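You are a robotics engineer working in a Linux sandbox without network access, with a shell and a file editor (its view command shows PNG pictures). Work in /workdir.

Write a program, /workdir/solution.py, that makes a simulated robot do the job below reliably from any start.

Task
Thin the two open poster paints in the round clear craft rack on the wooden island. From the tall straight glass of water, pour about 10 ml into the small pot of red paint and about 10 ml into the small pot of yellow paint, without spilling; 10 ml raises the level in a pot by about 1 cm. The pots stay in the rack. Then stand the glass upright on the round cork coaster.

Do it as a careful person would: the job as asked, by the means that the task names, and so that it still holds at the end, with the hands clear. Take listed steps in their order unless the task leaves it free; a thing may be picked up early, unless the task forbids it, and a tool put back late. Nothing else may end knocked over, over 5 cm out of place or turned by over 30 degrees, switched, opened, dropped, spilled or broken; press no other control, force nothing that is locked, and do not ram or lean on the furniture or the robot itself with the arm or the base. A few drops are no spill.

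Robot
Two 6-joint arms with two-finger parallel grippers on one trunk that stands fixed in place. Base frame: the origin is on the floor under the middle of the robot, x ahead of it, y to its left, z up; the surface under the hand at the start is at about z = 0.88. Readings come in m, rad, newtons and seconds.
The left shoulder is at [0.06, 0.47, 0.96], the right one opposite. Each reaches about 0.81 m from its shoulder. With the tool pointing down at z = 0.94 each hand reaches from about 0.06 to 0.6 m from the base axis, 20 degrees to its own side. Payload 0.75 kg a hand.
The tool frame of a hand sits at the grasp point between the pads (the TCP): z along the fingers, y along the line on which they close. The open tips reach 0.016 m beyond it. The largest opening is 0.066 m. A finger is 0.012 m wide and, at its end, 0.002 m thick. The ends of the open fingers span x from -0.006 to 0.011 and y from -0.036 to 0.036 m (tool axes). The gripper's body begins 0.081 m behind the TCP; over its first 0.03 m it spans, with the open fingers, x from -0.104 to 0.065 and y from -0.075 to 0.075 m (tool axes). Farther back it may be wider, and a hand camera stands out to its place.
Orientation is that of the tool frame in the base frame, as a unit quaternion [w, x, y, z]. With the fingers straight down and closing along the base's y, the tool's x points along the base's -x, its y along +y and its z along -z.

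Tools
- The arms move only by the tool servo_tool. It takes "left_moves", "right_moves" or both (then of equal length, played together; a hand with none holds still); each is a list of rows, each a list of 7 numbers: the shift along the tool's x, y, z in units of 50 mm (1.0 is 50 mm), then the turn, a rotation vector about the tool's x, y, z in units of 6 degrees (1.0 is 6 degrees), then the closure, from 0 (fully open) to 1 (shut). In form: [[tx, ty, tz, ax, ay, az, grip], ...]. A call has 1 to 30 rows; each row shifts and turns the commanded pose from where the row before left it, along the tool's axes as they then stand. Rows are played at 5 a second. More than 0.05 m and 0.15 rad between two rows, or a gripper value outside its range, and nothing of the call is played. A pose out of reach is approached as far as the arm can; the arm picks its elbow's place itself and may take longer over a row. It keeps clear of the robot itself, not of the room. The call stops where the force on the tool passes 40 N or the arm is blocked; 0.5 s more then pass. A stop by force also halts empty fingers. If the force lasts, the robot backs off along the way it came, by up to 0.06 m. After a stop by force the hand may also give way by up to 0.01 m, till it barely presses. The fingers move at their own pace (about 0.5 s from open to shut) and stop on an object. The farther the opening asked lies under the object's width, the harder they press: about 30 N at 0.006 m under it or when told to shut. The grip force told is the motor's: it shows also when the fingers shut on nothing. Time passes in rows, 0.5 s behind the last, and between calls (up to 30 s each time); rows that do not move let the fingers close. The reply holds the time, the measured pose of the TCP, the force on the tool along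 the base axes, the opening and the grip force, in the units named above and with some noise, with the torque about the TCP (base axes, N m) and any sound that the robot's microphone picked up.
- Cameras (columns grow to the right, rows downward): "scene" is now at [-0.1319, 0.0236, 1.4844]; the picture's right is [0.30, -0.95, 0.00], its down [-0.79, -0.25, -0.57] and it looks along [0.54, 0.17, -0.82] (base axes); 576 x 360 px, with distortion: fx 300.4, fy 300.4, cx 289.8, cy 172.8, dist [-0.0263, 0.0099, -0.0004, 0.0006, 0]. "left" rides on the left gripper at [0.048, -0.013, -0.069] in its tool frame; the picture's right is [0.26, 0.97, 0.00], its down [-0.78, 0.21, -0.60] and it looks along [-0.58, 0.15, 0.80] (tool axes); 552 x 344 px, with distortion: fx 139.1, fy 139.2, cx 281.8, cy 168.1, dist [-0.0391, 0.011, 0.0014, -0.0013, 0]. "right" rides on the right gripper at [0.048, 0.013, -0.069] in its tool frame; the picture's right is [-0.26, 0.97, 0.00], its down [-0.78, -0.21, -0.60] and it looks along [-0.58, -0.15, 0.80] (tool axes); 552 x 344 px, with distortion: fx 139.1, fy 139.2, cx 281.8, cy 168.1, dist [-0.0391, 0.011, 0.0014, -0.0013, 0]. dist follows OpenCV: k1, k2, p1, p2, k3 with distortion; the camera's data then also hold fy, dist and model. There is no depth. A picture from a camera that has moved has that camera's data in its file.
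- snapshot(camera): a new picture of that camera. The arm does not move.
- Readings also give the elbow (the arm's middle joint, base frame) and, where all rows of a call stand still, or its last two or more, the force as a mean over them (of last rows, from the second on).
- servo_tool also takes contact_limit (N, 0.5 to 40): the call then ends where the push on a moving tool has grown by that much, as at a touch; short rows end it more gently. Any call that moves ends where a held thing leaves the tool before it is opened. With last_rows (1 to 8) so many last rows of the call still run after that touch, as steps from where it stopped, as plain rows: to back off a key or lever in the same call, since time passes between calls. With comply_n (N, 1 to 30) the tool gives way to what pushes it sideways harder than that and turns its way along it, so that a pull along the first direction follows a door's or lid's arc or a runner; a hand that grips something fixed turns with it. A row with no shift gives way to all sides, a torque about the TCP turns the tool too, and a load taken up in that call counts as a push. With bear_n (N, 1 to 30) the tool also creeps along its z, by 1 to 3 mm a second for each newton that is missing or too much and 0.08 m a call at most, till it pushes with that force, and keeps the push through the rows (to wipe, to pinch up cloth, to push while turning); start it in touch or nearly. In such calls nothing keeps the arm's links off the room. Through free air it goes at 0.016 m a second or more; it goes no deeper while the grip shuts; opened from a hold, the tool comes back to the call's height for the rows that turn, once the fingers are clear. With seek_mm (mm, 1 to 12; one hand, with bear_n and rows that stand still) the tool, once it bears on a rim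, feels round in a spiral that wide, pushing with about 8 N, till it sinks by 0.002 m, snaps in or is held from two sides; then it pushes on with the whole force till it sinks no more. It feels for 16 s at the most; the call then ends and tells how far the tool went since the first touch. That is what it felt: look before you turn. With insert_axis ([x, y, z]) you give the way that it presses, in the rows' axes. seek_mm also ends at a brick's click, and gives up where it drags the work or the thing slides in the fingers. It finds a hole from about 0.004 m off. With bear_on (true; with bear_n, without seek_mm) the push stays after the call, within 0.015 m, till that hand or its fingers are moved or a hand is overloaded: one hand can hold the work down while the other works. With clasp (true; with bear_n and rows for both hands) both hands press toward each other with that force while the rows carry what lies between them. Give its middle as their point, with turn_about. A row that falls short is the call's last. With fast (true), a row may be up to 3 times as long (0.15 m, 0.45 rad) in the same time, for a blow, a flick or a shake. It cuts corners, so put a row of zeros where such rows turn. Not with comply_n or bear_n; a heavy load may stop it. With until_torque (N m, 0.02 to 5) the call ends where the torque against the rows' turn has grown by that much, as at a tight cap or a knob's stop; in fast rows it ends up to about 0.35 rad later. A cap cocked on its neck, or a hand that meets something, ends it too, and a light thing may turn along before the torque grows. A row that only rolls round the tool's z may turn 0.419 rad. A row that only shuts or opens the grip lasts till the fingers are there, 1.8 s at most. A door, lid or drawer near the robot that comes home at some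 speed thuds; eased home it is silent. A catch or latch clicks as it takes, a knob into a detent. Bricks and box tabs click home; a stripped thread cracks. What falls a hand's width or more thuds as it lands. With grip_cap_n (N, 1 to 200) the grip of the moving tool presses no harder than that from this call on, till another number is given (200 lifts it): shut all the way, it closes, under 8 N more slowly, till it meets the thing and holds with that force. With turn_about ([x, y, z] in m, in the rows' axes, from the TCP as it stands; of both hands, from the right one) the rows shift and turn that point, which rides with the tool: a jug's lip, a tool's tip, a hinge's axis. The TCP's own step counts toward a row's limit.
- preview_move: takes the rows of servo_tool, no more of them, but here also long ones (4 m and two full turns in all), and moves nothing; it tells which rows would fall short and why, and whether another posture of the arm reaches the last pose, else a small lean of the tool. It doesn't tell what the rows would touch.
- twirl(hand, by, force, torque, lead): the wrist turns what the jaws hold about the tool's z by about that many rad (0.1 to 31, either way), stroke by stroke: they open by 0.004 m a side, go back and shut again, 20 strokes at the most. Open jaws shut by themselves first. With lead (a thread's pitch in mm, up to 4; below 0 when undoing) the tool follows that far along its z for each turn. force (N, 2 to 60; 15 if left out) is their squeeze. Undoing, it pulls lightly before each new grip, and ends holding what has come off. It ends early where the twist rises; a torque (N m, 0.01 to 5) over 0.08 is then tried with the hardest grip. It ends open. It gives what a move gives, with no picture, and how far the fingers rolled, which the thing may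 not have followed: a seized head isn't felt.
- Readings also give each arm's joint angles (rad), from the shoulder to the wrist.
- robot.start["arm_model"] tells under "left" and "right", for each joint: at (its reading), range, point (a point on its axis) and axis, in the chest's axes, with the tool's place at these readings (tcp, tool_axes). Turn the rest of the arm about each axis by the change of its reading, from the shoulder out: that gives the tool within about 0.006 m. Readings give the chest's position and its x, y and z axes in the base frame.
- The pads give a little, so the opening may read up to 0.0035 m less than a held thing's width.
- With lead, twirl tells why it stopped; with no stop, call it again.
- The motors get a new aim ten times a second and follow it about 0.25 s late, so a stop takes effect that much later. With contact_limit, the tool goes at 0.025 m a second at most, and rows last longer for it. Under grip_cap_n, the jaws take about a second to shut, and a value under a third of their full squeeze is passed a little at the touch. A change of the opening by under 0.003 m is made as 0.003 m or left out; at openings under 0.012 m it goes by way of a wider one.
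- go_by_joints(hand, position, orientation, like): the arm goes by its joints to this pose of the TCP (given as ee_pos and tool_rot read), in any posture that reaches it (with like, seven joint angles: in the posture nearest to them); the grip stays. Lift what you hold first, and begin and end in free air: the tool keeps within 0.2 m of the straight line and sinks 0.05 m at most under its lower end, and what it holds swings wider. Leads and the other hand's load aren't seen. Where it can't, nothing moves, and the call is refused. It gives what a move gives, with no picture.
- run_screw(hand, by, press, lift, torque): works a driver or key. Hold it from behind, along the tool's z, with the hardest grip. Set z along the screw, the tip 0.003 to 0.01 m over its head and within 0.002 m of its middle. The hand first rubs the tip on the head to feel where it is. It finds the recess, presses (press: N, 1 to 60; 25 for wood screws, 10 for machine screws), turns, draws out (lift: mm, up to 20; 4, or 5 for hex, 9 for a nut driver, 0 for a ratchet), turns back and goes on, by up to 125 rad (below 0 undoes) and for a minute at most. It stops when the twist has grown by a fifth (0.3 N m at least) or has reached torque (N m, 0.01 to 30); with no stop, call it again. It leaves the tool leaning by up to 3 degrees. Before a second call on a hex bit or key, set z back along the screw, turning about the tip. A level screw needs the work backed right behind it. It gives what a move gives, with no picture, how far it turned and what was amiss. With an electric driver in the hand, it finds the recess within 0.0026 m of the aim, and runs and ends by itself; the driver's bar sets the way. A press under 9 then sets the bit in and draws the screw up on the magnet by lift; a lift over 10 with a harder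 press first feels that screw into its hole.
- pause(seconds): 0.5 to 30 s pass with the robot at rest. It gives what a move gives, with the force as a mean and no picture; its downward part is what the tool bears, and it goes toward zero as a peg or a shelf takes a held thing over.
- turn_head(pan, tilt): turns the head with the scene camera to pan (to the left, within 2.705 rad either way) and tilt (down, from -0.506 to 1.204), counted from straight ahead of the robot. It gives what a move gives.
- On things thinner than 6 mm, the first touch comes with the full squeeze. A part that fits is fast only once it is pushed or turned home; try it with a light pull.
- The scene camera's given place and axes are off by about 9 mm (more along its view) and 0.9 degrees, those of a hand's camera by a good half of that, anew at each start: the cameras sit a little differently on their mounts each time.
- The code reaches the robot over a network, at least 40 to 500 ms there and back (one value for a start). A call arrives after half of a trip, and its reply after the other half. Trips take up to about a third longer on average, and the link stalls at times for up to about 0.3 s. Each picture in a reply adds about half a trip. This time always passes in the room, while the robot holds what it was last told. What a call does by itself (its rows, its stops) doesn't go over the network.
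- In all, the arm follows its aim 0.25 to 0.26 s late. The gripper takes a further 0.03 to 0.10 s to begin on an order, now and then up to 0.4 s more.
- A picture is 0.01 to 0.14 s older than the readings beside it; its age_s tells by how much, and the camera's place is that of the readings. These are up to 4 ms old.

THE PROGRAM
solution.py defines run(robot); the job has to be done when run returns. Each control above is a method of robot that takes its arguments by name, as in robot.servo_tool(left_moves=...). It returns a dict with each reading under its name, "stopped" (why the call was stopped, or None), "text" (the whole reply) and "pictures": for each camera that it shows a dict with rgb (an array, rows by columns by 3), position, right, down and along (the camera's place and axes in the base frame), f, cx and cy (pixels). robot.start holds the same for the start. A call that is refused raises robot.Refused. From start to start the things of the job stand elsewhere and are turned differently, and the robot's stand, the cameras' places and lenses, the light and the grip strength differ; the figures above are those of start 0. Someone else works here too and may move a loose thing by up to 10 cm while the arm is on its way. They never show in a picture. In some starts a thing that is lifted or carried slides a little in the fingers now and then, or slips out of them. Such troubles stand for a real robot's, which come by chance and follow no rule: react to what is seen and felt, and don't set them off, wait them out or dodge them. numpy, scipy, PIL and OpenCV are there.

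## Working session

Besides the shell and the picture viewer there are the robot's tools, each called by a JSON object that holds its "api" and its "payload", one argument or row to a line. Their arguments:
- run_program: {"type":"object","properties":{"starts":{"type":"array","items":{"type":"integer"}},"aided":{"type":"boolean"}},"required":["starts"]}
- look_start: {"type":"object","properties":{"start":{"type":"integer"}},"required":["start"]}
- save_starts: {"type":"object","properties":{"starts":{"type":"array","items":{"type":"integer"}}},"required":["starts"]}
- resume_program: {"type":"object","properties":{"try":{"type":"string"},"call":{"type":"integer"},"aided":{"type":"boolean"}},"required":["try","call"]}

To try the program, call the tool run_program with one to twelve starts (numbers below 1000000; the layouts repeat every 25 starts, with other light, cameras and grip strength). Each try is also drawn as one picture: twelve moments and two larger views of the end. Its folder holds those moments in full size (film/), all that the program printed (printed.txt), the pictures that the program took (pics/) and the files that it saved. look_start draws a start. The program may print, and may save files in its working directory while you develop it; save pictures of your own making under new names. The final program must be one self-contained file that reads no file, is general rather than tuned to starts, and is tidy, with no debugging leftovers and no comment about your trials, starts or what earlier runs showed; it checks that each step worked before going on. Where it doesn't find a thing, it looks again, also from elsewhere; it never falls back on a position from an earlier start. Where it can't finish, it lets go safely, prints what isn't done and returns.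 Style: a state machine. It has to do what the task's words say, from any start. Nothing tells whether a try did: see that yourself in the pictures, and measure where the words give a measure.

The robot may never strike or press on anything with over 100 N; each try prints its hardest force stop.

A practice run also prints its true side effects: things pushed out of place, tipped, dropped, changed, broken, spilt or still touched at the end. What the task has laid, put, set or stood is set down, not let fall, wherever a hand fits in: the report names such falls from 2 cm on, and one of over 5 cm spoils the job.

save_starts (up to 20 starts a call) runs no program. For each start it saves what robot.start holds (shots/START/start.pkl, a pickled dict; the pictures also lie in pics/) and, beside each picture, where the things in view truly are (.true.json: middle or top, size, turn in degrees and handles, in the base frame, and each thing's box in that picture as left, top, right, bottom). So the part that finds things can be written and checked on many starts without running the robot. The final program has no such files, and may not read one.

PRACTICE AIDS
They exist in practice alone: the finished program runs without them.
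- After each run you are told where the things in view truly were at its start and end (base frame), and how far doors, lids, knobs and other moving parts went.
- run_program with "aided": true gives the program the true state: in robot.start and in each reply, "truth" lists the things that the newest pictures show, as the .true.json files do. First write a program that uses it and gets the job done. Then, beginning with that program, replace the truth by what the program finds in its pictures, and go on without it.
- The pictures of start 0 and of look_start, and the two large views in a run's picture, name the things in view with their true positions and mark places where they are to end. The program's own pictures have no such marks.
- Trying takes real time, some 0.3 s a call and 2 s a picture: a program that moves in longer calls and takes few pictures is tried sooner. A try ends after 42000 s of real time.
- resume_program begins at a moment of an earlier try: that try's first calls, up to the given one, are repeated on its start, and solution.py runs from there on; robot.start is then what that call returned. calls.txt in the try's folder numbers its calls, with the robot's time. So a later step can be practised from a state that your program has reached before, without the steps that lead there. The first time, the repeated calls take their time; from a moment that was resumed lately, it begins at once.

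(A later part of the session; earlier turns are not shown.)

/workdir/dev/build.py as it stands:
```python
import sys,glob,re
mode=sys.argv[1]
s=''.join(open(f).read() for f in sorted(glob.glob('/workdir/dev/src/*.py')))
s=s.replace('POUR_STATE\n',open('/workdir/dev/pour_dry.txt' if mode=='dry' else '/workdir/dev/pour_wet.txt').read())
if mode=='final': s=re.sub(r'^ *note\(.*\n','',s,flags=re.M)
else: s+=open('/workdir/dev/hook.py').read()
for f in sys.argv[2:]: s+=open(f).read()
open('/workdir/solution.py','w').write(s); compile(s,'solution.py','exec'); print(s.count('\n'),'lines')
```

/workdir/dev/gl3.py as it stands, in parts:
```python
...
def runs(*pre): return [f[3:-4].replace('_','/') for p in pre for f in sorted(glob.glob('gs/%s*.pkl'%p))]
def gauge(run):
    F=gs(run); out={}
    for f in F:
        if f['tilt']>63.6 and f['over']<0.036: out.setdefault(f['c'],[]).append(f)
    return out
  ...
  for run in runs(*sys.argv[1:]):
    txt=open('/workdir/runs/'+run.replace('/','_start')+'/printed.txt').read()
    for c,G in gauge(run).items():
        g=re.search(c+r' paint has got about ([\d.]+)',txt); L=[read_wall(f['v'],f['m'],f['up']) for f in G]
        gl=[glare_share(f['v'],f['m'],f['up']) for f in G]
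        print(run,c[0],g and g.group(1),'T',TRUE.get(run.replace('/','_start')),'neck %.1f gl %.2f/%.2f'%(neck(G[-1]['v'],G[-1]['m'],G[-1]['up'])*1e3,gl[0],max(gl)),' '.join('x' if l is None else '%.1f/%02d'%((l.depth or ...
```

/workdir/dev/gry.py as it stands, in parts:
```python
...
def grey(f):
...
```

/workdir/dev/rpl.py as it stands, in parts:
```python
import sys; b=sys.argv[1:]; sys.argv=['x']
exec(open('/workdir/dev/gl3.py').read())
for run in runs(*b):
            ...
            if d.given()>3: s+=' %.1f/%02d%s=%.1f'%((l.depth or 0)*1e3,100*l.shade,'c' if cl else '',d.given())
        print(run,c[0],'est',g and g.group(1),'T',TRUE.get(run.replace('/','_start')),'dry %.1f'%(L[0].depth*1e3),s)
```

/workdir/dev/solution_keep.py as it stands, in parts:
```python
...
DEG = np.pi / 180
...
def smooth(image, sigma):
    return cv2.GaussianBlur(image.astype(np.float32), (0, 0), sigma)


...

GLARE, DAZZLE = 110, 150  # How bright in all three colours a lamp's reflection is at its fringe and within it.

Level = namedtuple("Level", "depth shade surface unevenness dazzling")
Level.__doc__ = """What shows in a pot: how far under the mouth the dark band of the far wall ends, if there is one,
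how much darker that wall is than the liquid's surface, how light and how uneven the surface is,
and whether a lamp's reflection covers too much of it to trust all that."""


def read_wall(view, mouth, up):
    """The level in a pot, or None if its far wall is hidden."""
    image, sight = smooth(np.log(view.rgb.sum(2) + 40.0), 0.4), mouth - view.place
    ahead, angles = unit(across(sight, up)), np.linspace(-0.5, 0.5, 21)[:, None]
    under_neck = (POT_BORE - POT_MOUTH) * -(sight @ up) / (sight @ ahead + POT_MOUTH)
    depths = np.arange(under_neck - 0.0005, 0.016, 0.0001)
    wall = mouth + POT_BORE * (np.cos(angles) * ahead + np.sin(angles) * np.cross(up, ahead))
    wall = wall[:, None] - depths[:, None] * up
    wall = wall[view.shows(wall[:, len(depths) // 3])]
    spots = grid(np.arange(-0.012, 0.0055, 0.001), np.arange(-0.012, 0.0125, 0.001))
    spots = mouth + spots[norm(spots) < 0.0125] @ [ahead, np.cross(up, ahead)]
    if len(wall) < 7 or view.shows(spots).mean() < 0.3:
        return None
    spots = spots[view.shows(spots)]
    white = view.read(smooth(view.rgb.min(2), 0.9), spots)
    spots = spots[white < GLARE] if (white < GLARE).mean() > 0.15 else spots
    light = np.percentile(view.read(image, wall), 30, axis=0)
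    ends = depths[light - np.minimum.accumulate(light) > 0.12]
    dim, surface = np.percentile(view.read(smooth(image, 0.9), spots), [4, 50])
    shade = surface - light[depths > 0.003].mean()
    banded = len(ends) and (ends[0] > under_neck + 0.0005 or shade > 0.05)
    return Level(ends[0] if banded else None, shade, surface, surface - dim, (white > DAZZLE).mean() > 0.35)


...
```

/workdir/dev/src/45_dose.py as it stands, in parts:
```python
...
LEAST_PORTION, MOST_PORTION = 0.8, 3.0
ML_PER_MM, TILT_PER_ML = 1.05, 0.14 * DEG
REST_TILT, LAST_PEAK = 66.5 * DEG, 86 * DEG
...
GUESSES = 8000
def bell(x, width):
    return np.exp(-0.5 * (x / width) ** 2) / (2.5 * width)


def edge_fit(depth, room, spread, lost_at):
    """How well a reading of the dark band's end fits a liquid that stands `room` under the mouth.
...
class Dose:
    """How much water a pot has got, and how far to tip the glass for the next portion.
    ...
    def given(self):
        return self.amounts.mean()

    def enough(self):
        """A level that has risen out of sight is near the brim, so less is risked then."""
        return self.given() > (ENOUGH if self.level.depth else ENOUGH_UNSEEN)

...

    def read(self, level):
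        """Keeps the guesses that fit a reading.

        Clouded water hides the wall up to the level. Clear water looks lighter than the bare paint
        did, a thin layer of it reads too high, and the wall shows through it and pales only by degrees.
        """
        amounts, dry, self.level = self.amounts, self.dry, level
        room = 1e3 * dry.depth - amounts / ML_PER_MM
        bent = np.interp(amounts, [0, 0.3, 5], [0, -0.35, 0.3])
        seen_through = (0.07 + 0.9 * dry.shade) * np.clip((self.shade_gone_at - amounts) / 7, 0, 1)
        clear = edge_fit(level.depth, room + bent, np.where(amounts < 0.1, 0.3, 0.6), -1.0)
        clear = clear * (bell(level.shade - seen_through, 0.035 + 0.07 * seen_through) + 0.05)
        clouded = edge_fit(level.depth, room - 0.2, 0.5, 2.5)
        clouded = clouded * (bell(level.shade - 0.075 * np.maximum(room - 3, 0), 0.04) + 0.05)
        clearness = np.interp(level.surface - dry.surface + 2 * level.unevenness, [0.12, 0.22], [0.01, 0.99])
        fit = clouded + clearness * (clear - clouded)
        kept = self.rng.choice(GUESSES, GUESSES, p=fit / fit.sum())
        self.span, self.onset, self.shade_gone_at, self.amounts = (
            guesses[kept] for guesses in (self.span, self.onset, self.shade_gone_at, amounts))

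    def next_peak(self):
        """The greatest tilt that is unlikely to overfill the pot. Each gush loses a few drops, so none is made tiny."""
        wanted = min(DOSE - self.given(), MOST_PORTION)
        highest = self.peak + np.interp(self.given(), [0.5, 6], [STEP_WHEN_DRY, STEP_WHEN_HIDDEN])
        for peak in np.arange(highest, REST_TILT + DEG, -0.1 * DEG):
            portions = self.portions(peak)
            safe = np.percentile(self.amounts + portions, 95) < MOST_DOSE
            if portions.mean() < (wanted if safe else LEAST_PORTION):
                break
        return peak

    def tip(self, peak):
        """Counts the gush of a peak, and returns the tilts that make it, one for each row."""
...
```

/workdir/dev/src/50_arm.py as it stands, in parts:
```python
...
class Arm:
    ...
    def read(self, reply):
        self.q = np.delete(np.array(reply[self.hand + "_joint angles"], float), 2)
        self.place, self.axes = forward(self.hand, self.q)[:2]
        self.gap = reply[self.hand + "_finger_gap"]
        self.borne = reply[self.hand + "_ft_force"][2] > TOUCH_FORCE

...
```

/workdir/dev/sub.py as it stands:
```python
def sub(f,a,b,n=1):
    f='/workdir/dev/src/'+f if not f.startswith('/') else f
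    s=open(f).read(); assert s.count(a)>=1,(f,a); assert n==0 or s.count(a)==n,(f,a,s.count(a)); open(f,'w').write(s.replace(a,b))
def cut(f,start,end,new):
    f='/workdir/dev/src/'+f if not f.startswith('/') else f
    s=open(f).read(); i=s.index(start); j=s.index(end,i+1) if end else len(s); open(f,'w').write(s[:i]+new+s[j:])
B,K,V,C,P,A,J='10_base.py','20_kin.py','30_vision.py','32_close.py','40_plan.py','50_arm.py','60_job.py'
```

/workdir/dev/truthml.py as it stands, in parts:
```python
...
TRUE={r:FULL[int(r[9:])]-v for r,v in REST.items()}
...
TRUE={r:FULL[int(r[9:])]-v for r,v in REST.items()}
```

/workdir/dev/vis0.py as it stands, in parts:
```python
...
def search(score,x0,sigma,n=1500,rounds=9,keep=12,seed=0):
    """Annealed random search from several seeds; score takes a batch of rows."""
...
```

View /workdir/dev/s.png

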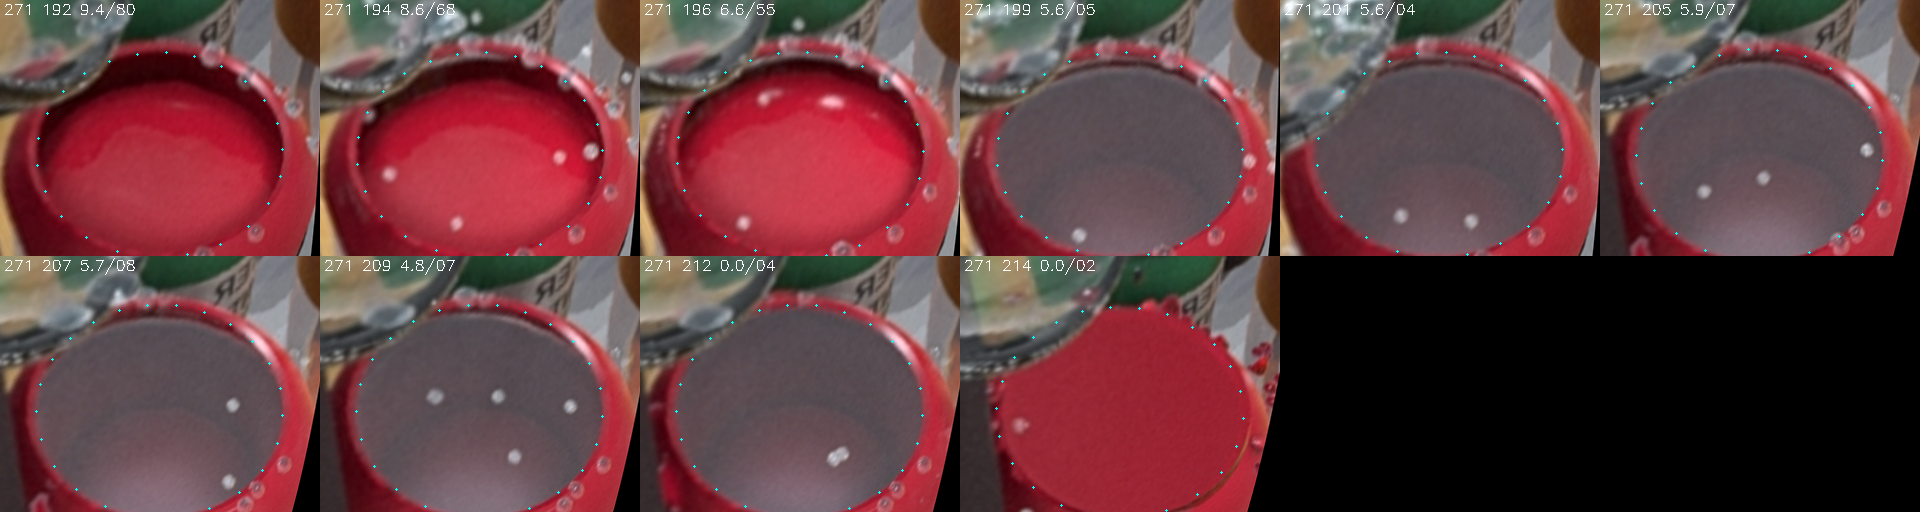

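```bash
cd /workdir/dev; cp -r src src_068; python - <<'E'
exec(open('sub.py').read())
sub(C,'''Level = namedtuple("Level", "depth shade surface unevenness dazzling")
Level.__doc__ = """What shows in a pot: how far under the mouth the dark band of the far wall ends, if there is one,
how much darker that wall is than the liquid's surface, how light and how uneven the surface is,
and whether a lamp's reflection covers too much of it to trust all that."""

''','''GREY = 0.42  # The saturation under which the liquid no longer shows the paint's colour.

Level = namedtuple("Level", "depth grey_depth shade surface unevenness dazzling")
Level.__doc__ = """What shows in a pot: how far under the mouth the dark band of the far wall ends, if there is one,
and the liquid stands, if it looks grey; how much darker that wall is than the liquid's surface, how light
and how uneven the surface is, and whether a lamp's reflection covers too much of it to trust all that."""


def grey_level(view, wall, depths, under_neck):
    """How far under the mouth a grey liquid meets the coloured wall; None if the liquid is not grey.

    The pot narrows toward its neck, so there the edge moves only half as fast as the level.
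    """
    rgb = smooth(view.rgb, 0.5)
    colour = np.median(view.read(np.ptp(rgb, axis=2) / (rgb.max(2) + 10), wall), axis=0)
    liquid = colour[depths > depths[-1] - 0.002].mean()
    if liquid > GREY:
        return None
    edge = depths[colour >= (colour.max() + liquid) / 2][-1]
    return min(edge, 2 * (edge - under_neck - 0.0005))

''')
sub(C,'''GLARE, DAZZLE = 110, 150  # How bright in all three colours a lamp's reflection is at its fringe and within it.

GREY''','''GLARE, DAZZLE = 110, 150  # How bright in all three colours a lamp's reflection is at its fringe and within it.
GREY''')
sub(C,'''    return Level(ends[0] if banded else None, shade, surface, surface - dim, (white > DAZZLE).mean() > 0.35)''',
'''    return Level(ends[0] if banded else None, grey_level(view, wall, depths, under_neck),
                 shade, surface, surface - dim, (white > DAZZLE).mean() > 0.35)''')
E
cat gs.py; cat rp.py | head -40; grep -n "def smooth" -A6 src/*.py
```

```text
exec(open('/workdir/dev/ld.py').read())
def gs(run):
    F=pickle.load(open('/workdir/dev/gs/%s.pkl'%run.replace('/','_'),'rb'))
    for f in F: p,pl,ax,h=f['v']; f['v']=View(p,pl,ax,h.astype(np.float32))
    return F
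def neck(v,m,up):
    s=m-v.place; a=unit(across(s,up)); return (POT_BORE-POT_MOUTH)*-(s@up)/(s@a+POT_MOUTH)
def glare_share(v,m,up):
    a=unit(across(m-v.place,up)); sp=grid(np.arange(-0.012,0.0125,0.001),np.arange(-0.012,0.0125,0.001)); sp=m+sp[norm(sp)<0.0125]@[a,np.cross(up,a)]; sp=sp[v.shows(sp)]
    return (v.read(smooth(v.rgb.min(2),0.9),sp)>=GLARE).mean() if len(sp) else -1
def ls(l): return 'none' if l is None else 'd%4.1f sh%5.2f surf%.2f un%.2f'%((l.depth or 0)*1e3,l.shade,l.surface,l.unevenness)
if sys.argv[0].endswith('gs.py'):
    for run in sys.argv[1:]:
        print(run)
        for f in gs(run): print(f['n'],f['c'],f['hand'],'tilt %.1f over %.0f seen %.2f neck %.1f glare %.2f'%(f['tilt'],f['over']*1e3,f['s'],neck(f['v'],f['m'],f['up'])*1e3,glare_share(f['v'],f['m'],f['up'])),ls(read_wall(f['v'],f['m'],f['up'])))
exec(open('/workdir/dev/ld.py').read())
np.set_printoptions(precision=1, suppress=True)
class Rec:
    """pictures of a final-build try, with calibrated mounts"""
    def __init__(s,run):
        s.R='/workdir/runs/'+run.replace('/','_start')+'/pics/'; s.m={}
        s.files=sorted(glob.glob(s.R+'*_left.png')+glob.glob(s.R+'*_right.png'),key=lambda f:int(f.split('/')[-1].split('_')[0]))
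        for hand in SIDE:
            fs=[f for f in s.files if hand in f.split('/')[-1] and '/000' not in f]
            if fs:
                p,T,nv=s.nominal(fs[0]); m=fit_mount(nv); s.m[hand]=(m,finger_mask(m))
    def nominal(s,f):
        hand='left' if 'left' in f.split('/')[-1] else 'right'; sd=SIDE[hand]
        mp=np.array([0.048,0.013*sd,-0.069]); mA=np.array([[-0.26*sd,0.97,0],[-0.78,-0.21*sd,-0.6],[-0.58,-0.15*sd,0.8]])
        u,_,vt=np.linalg.svd(mA); mA=u@vt
        v=View(loadpic(f)); T=v.axes.T@mA; u,_,vt=np.linalg.svd(T); T=u@vt; p=v.place-T@mp
        return p,T,View(v.picture,mp,v.axes@T)
    def get(s,n,hold=USUAL_HOLD):
        f=[f for f in s.files if int(f.split('/')[-1].split('_')[0])==n][0]; hand='left' if 'left' in f.split('/')[-1] else 'right'
        p,T,nv=s.nominal(f); m,fi=s.m[hand]
        view=View(nv.picture,p+T@m.place,m.axes@T.T,fi)
        rim,axis,sc=fit_held_glass(View(nv.picture,m.place,m.axes),hold.rim,hold.axis)
        return view.behind(glass_mask(view,p+T@rim,T@axis)),Hold(rim,axis),sc,p,T
def crop(v,sets,c,half=70,scale=3,label=''):
    im=draw(v,sets,scale); u=(v.project(c)*scale).astype(int); im=cv2.copyMakeBorder(im,*[half*scale]*4,cv2.BORDER_CONSTANT)
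    u=np.clip(u,0,[552*scale,344*scale]); im=im[u[1]:u[1]+2*half*scale,u[0]:u[0]+2*half*scale].copy(); cv2.putText(im,label,(3,16),0,0.55,(0,0,255),2); return im
src/30_vision.py:10:def smooth(image, sigma):
src/30_vision.py-11-    return cv2.GaussianBlur(image.astype(np.float32), (0, 0), sigma)
src/30_vision.py-12-
src/30_vision.py-13-
src/30_vision.py-14-def peaks(profiles, offsets):
src/30_vision.py-15-    """Place and height of the highest point of each profile, finer than the samples."""
src/30_vision.py-16-    i = np.clip(profiles.argmax(1), 1, len(offsets) - 2)
```

```bash
cd /workdir/dev; python - <<'E'
exec(open('sub.py').read())
D='/workdir/dev/src/45_dose.py'
cut(D,'    def read(self, level):','    def next_peak(self):','''    def wall_fit(self, level):
        """How well each of the guesses fits the look of the far wall.

        Clouded water hides the wall up to the level. Clear water looks lighter than the bare paint
        did, a thin layer of it reads too high, and the wall shows through it and pales only by degrees.
        """
        amounts, dry = self.amounts, self.dry
        room = 1e3 * dry.depth - amounts / ML_PER_MM
        bent = np.interp(amounts, [0, 0.3, 5], [0, -0.35, 0.3])
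        seen_through = (0.07 + 0.9 * dry.shade) * np.clip((self.shade_gone_at - amounts) / 7, 0, 1)
        clear = edge_fit(level.depth, room + bent, np.where(amounts < 0.1, 0.3, 0.6), -1.0)
        clear = clear * (bell(level.shade - seen_through, 0.035 + 0.07 * seen_through) + 0.05)
        clouded = edge_fit(level.depth, room - 0.2, 0.5, 2.5)
        clouded = clouded * (bell(level.shade - 0.075 * np.maximum(room - 3, 0), 0.04) + 0.05)
        clearness = np.interp(level.surface - dry.surface + 2 * level.unevenness, [0.12, 0.22], [0.01, 0.99])
        return clouded + clearness * (clear - clouded)

    def grey_fit(self, level):
        """How well each of the guesses fits the edge of a grey liquid, which reads deeper than the dark band's end."""
        room = (1e3 * self.dry.depth + USUAL_ROOM) / 2 - self.amounts / ML_PER_MM
        return bell(1e3 * level.grey_depth - room, np.interp(room, [3, 6], [1.1, 0.8])) + 0.003

    def read(self, level):
        """Keeps the guesses that fit a reading."""
        self.level = level
        fit = self.wall_fit(level) if level.grey_depth is None else self.grey_fit(level)
        kept = self.rng.choice(GUESSES, GUESSES, p=fit / fit.sum())
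        self.span, self.onset, self.shade_gone_at, self.amounts = (
            guesses[kept] for guesses in (self.span, self.onset, self.shade_gone_at, self.amounts))

''')
sub(D,'ML_PER_MM, TILT_PER_ML = 1.05, 0.14 * DEG','ML_PER_MM, TILT_PER_ML, USUAL_ROOM = 1.05, 0.14 * DEG, 13.0')
E
cat ld.py; python build.py wet
cat > rpl2.py <<'E'
import sys; b=sys.argv[1:]; sys.argv=['x']
exec(open('/workdir/dev/gl3.py').read())
for run in runs(*b):
    txt=open('/workdir/runs/'+run.replace('/','_start')+'/printed.txt').read()
    for c,G in gauge(run).items():
        g=re.search(c+r' paint has got about ([\d.]+)',txt)
        top=np.median([f['tilt'] for f in G[-3:]]); G=[f for f in G if f['tilt']>top-2.5]
        L=[l for l in (read_wall(f['v'],f['m'],f['up']) for f in G) if l and not l.dazzling]
        if not L or (L[0].depth or 0)<0.008 or all(l.grey_depth is None for l in L): continue
        d=Dose(L[0]); d.read(L[0]._replace(grey_depth=None)); e=Dose(L[0]); e.read(L[0]); s=''
        for l in L[1:]:
            pk=d.next_peak(); d.tip(pk); e.tip(pk); d.read(l._replace(grey_depth=None)); e.read(l)
            if d.given()>2 or l.grey_depth: s+=' %s=%.1f|%.1f%s'%('%.1f/%02d'%((l.depth or 0)*1e3,100*l.shade) if l.grey_depth is None else 'G%.1f'%(l.grey_depth*1e3),d.given(),e.given(),'*' if e.enough() else '')
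        print(run,c[0],'T',TRUE.get(run.replace('/','_start')),'dry %.1f'%(L[0].depth*1e3),'G' if L[0].grey_depth else '',s)
E
python rpl2.py 03 04 05 06 | cut -c1-260
```

```text
import sys,time,pickle,json,glob; sys.path.insert(0,'/workdir/dev')
for _f in sorted(glob.glob('/workdir/dev/src/[1-5]*.py')): exec(open(_f).read())
from layouts import layout
np.set_printoptions(precision=1,suppress=True,linewidth=200)
def loadpic(f):
    d=json.load(open(f.replace('.png','.json'))); d['rgb']=cv2.imread(f)[...,::-1].copy(); return d
def draw(view,sets,scale=2):
    im=cv2.resize(view.rgb[...,::-1],None,fx=scale,fy=scale,interpolation=cv2.INTER_CUBIC)
    for X,c in sets:
        for u in view.project(np.atleast_2d(X)): cv2.circle(im,tuple(((u+0.5)*scale).astype(int)),1,c,-1)
    return im
def tile(ims,cols,out='/workdir/dev/s.png'):
    ims=list(ims)
    while len(ims)%cols: ims.append(ims[0]*0)
    cv2.imwrite(out,np.vstack([np.hstack(ims[i:i+cols]) for i in range(0,len(ims),cols)]))
def note(*a): pass
1877 lines
032/145 y T 10 dry 11.8   10.3/75=2.1|2.2 9.4/70=3.1|3.2 9.7/76=3.6|3.5 9.1/70=3.7|3.8 7.9/65=4.8|5.0 6.5/52=6.6|6.7 4.9/30=8.8|8.6 G2.8=10.1|9.7*
033/141 y T 11 dry 11.0   9.2/72=2.7|2.7 7.7/69=4.2|4.1 7.3/69=5.2|5.4 6.6/60=6.3|6.7 6.1/58=6.7|7.0 G2.0=8.0|9.8* G1.0=9.6|11.3*
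033/145 r T 12 dry 9.8   7.3/77=2.7|2.7 7.7/80=3.5|3.4 G4.0=5.1|7.5 G2.2=6.4|10.1* G-0.8=8.9|12.8* 0.0/00=9.8|13.7* 0.0/00=10.6|14.6*
033/146 y T 8 dry 11.7   8.2/62=3.5|3.5 7.0/58=5.6|5.6 6.8/53=6.7|6.7 6.1/48=6.9|6.9 3.9/38=8.2|8.1 G5.2=8.6|8.6
033/152 y T 13 dry 11.9   10.5/69=2.3|2.3 9.3/64=3.1|3.2 7.8/59=4.9|5.0 6.5/47=6.6|6.8 5.5/36=8.0|8.1 G1.6=10.1|10.5*
034/200 y T None dry 11.6   10.1/69=2.2|2.3 8.3/59=3.8|3.9 G6.3=7.3|6.4 G5.2=8.8|7.8 G2.2=10.1|9.4*
034/201 y T None dry 11.4   9.5/61=2.5|2.6 7.0/53=5.2|5.2 8.4/57=6.7|6.7 7.2/53=6.5|6.6 G6.6=6.8|6.1 G5.4=8.3|7.1 G5.0=8.6|7.6
034/204 y T None dry 11.9   9.2/73=2.2|2.1 10.1/73=2.5|2.5 9.7/72=3.0|2.9 10.2/75=3.3|3.1 9.9/75=3.2|3.3 G6.8=6.9|5.8 G6.1=8.3|7.0 G4.2=9.0|8.3
034/206 y T None dry 11.3   8.9/74=2.7|2.6 7.7/66=4.4|4.4 7.0/61=5.9|5.9 5.3/53=7.0|7.1 G4.0=8.2|8.8* G1.6=9.7|10.4*
034/208 r T None dry 10.1   5.0/53=5.9|6.0 G3.2=7.4|8.5 G3.6=7.8|8.9* 0.0/00=10.2|9.9*
034/211 y T None dry 11.8   10.1/75=2.1|2.1 9.4/75=3.1|3.1 G9.3=5.8|4.2 4.4/08=8.0|7.6 3.4/00=9.2|9.0* 0.0/00=10.3|10.1*
035/212 r T None dry 8.5   G3.2=3.6|6.1 G0.8=5.5|10.7* G-0.6=8.2|12.8* G1.6=8.8|11.7* 6.8/46=8.2|10.7* 0.0/00=9.3|11.4* 6.0/37=8.9|9.7* 6.0/38=8.8|9.7* 0.0/00=9.6|10.2*
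035/215 r T None dry 10.5   8.5/65=2.2|2.2 5.5/55=5.5|5.5 4.7/45=7.3|7.3 G1.8=8.0|9.6* 0.0/02=9.4|10.8*
035/216 y T None dry 11.8   G10.8=4.8|2.1 G9.9=7.2|2.8 G9.2=8.3|3.3 G8.3=6.1|4.0 G5.9=7.4|6.0 G5.2=8.7|7.6 G3.4=9.0|8.9* G3.0=9.2|9.8* G2.6=9.4|10.7*
035/218 y T None dry 12.4   G10.2=3.5|1.9 7.9/42=4.3|4.2 6.2/30=6.1|6.1 4.4/10=8.3|8.3 4.0/04=9.3|9.3*
035/219 r T None dry 11.2   G10.6=0.8|0.9 10.0/73=2.2|1.6 7.7/67=4.0|3.9 7.0/65=5.2|5.1 G6.0=6.0|7.1 G3.2=8.0|9.6* G1.0=9.8|11.4*
035/222 r T None dry 10.7   7.9/66=3.0|3.0 5.7/54=5.6|5.6 4.7/48=7.2|7.1 2.9/28=8.8|8.8* 3.3/30=9.0|9.0* G5.2=10.4|8.9*
035/222 y T None dry 11.0   7.0/54=4.8|4.8 6.2/46=6.7|6.8 G3.8=7.7|8.6 G3.6=8.0|9.3* 0.0/01=9.6|10.6* 0.0/00=10.6|11.4* 0.0/00=11.7|12.5*
035/223 y T None dry 11.5   G9.4=4.5|2.4 8.3/67=5.1|3.6 8.5/62=4.8|4.2 7.6/61=4.9|4.8 7.0/52=5.8|6.0 G6.5=7.4|6.9 G4.6=8.5|8.2 G3.6=8.7|9.1* G2.2=10.1|10.3*
038/147 r T None dry 10.5   4.9/44=6.5|6.5 5.2/54=6.9|6.8 4.8/47=6.8|6.9 G4.2=6.2|8.1 G2.8=6.3|9.7* G-0.0=9.5|12.3* G-0.2=10.7|13.1*
039/224 y T None dry 10.4   4.5/19=8.2|8.3 G2.6=8.7|9.4*
039/232 r T None dry 10.7   8.2/72=2.1|2.1 4.9/55=6.2|6.2 G5.0=7.5|7.8 G5.0=8.0|8.1 0.0/01=9.9|9.6* 0.0/00=12.2|11.0*
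039/232 y T None dry 12.1   G11.1=1.2|0.9 10.3/76=2.2|1.9 8.0/71=4.6|4.5 G6.8=7.0|6.5 G4.8=8.8|8.3 G5.0=8.8|8.5
039/233 r T None dry 10.4   G10.0=0.6|1.2 3.7/11=9.3|9.8*
039/233 y T None dry 12.3   10.2/86=2.1|2.1 9.6/83=3.3|3.4 10.1/84=4.1|4.0 G8.2=6.3|4.9 G7.0=8.0|6.1 G4.8=9.3|7.8
039/235 y T None dry 11.6   8.7/66=2.7|2.7 7.5/62=4.7|4.7 7.5/58=5.9|5.9 6.4/52=6.5|6.4 5.6/47=7.1|7.0 4.5/27=8.5|8.5 G3.8=8.9|9.0*
040/232 r T None dry 10.6   G4.4=6.6|7.2 G2.8=7.9|9.4* 0.0/01=9.3|10.3*
040/236 y T None dry 11.6   G10.1=3.0|1.7 G9.0=6.2|3.5 G8.0=6.4|4.7 G7.6=7.0|5.5 3.3/03=8.7|8.4
040/237 r T None dry 10.4   8.2/84=2.8|2.7 7.7/82=3.7|3.7 G5.0=5.4|6.8 G0.6=7.9|11.1* G1.2=8.4|11.7* 0.0/00=9.5|12.5*
040/238 r T None dry 10.2   8.1/70=2.4|2.4 G4.4=6.0|7.0 G0.6=8.1|10.9* G0.8=8.3|11.5*
040/238 y T None dry 11.5   G8.7=5.0|3.8 G7.0=7.0|5.7 G4.4=8.5|8.0 G1.4=8.6|10.1* G1.8=8.7|11.1*
040/239 y T None dry 13.2   G10.3=5.1|3.0 G8.5=7.9|4.9 G7.5=8.3|5.8 G5.8=9.7|7.2
040/242 y T None dry 11.6   G8.0=5.7|4.3 G1.6=8.4|8.9* 0.0/00=10.0|11.2*
058/246 r T None dry 10.8   G8.3=3.4|3.7 G4.6=6.7|7.4 3.6/27=8.9|9.3* 0.0/01=9.9|10.2*
058/246 y T None dry 11.5   6.8/63=5.1|5.1 G5.0=7.8|7.7 G3.8=8.4|8.9* 0.0/00=9.9|10.3*
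058/253 y T None dry 11.9   9.9/68=2.4|2.4 10.1/72=3.1|3.1 8.5/62=4.4|4.3 G6.9=7.7|6.2 G5.4=8.9|7.5
058/254 y T None dry 12.5   G11.7=4.3|1.8 9.7/85=3.1|3.1 9.8/86=3.9|3.9 4.4/36=8.8|8.8
058/255 y T None dry 12.3   G10.7=1.6|1.2 10.7/66=2.2|1.8 7.0/49=6.2|6.1 5.4/41=7.8|7.8 4.0/42=8.7|8.7 4.5/33=8.8|8.9*
065/260 r T None dry 10.8   G6.5=7.1|5.4 G6.7=7.0|5.9 G5.8=6.5|6.5 G4.0=7.6|7.9 G2.4=8.5|9.7* G0.6=8.5|11.1* G0.2=10.0|12.3*
065/260 y T None dry 10.9   G10.5=1.6|0.8 9.1/83=2.0|1.9 6.5/67=5.0|5.0 G2.6=7.8|9.2* G1.8=8.5|10.6* 6.1/39=8.7|10.1* 0.0/01=9.8|11.0*
065/263 y T None dry 11.8   6.5/58=5.8|5.8 5.4/45=7.5|7.5 5.3/39=8.2|8.2 G3.8=8.8|9.1* G4.6=9.2|9.1*
065/264 y T None dry 12.1   G12.1=0.8|0.4 10.4/77=2.0|1.6 10.6/77=2.7|2.1 8.1/72=4.5|4.5 G4.6=8.3|8.1 4.2/26=9.3|9.1*
065/266 y T None dry 11.6   9.0/69=3.0|3.1 5.8/48=6.6|6.6 G3.0=9.1|9.3*
065/267 y T None dry 11.8   7.9/61=3.6|3.5 7.3/56=5.7|5.7 7.4/53=6.7|6.5 6.6/51=6.4|6.3 5.5/40=7.2|7.1 G2.4=10.3|9.7*
065/268 y T None dry 11.9   G10.9=2.3|1.1 9.7/79=2.6|2.4 8.3/74=4.3|4.2 5.0/47=7.5|7.5 3.3/10=10.3|10.2*
068/270 y T None dry 12.2   10.1/75=2.7|2.7 10.0/80=3.2|3.2 6.7/64=6.1|6.0 G6.0=7.6|7.8 G4.8=8.1|8.9* G4.2=8.5|9.7*
068/271 r T None dry 10.0   G10.3=0.1|0.3 6.6/55=4.0|4.0 G2.0=6.8|9.2* G3.8=7.6|9.5* G4.2=6.9|8.9* G1.6=6.8|10.2* G0.6=8.5|11.6* 0.0/02=9.6|12.6*
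068/275 r T None dry 10.5   8.1/59=2.6|2.7 G6.4=4.7|5.5 G1.2=7.6|10.3* G1.2=9.5|11.5*
068/276 y T None dry 11.1   G10.2=1.7|1.2 7.5/55=4.1|4.0 6.1/45=6.4|6.4 5.0/30=8.2|8.2 5.4/29=8.6|8.6 4.2/19=9.4|9.4*
068/277 r T None dry 9.9   8.1/70=2.0|2.1 8.5/74=2.9|2.8 5.4/57=5.0|5.0 G3.4=6.9|8.2 G3.0=7.5|9.4* G2.6=7.0|9.9* G1.8=8.8|10.7*
068/279 y T None dry 11.7   G12.0=1.4|0.2 10.1/73=2.6|2.0 7.7/64=4.5|4.4 G2.4=8.3|9.5* 3.4/22=9.4|9.9*
068/280 y T None dry 11.9   G11.4=3.0|1.9 9.2/79=4.0|3.2 6.8/62=6.2|5.9 G5.6=8.7|7.9 G4.2=8.9|8.6
068/281 y T None dry 11.2   8.8/68=2.7|2.6 G4.8=7.3|7.1 G4.6=7.9|8.4 0.0/00=9.8|10.0*
```

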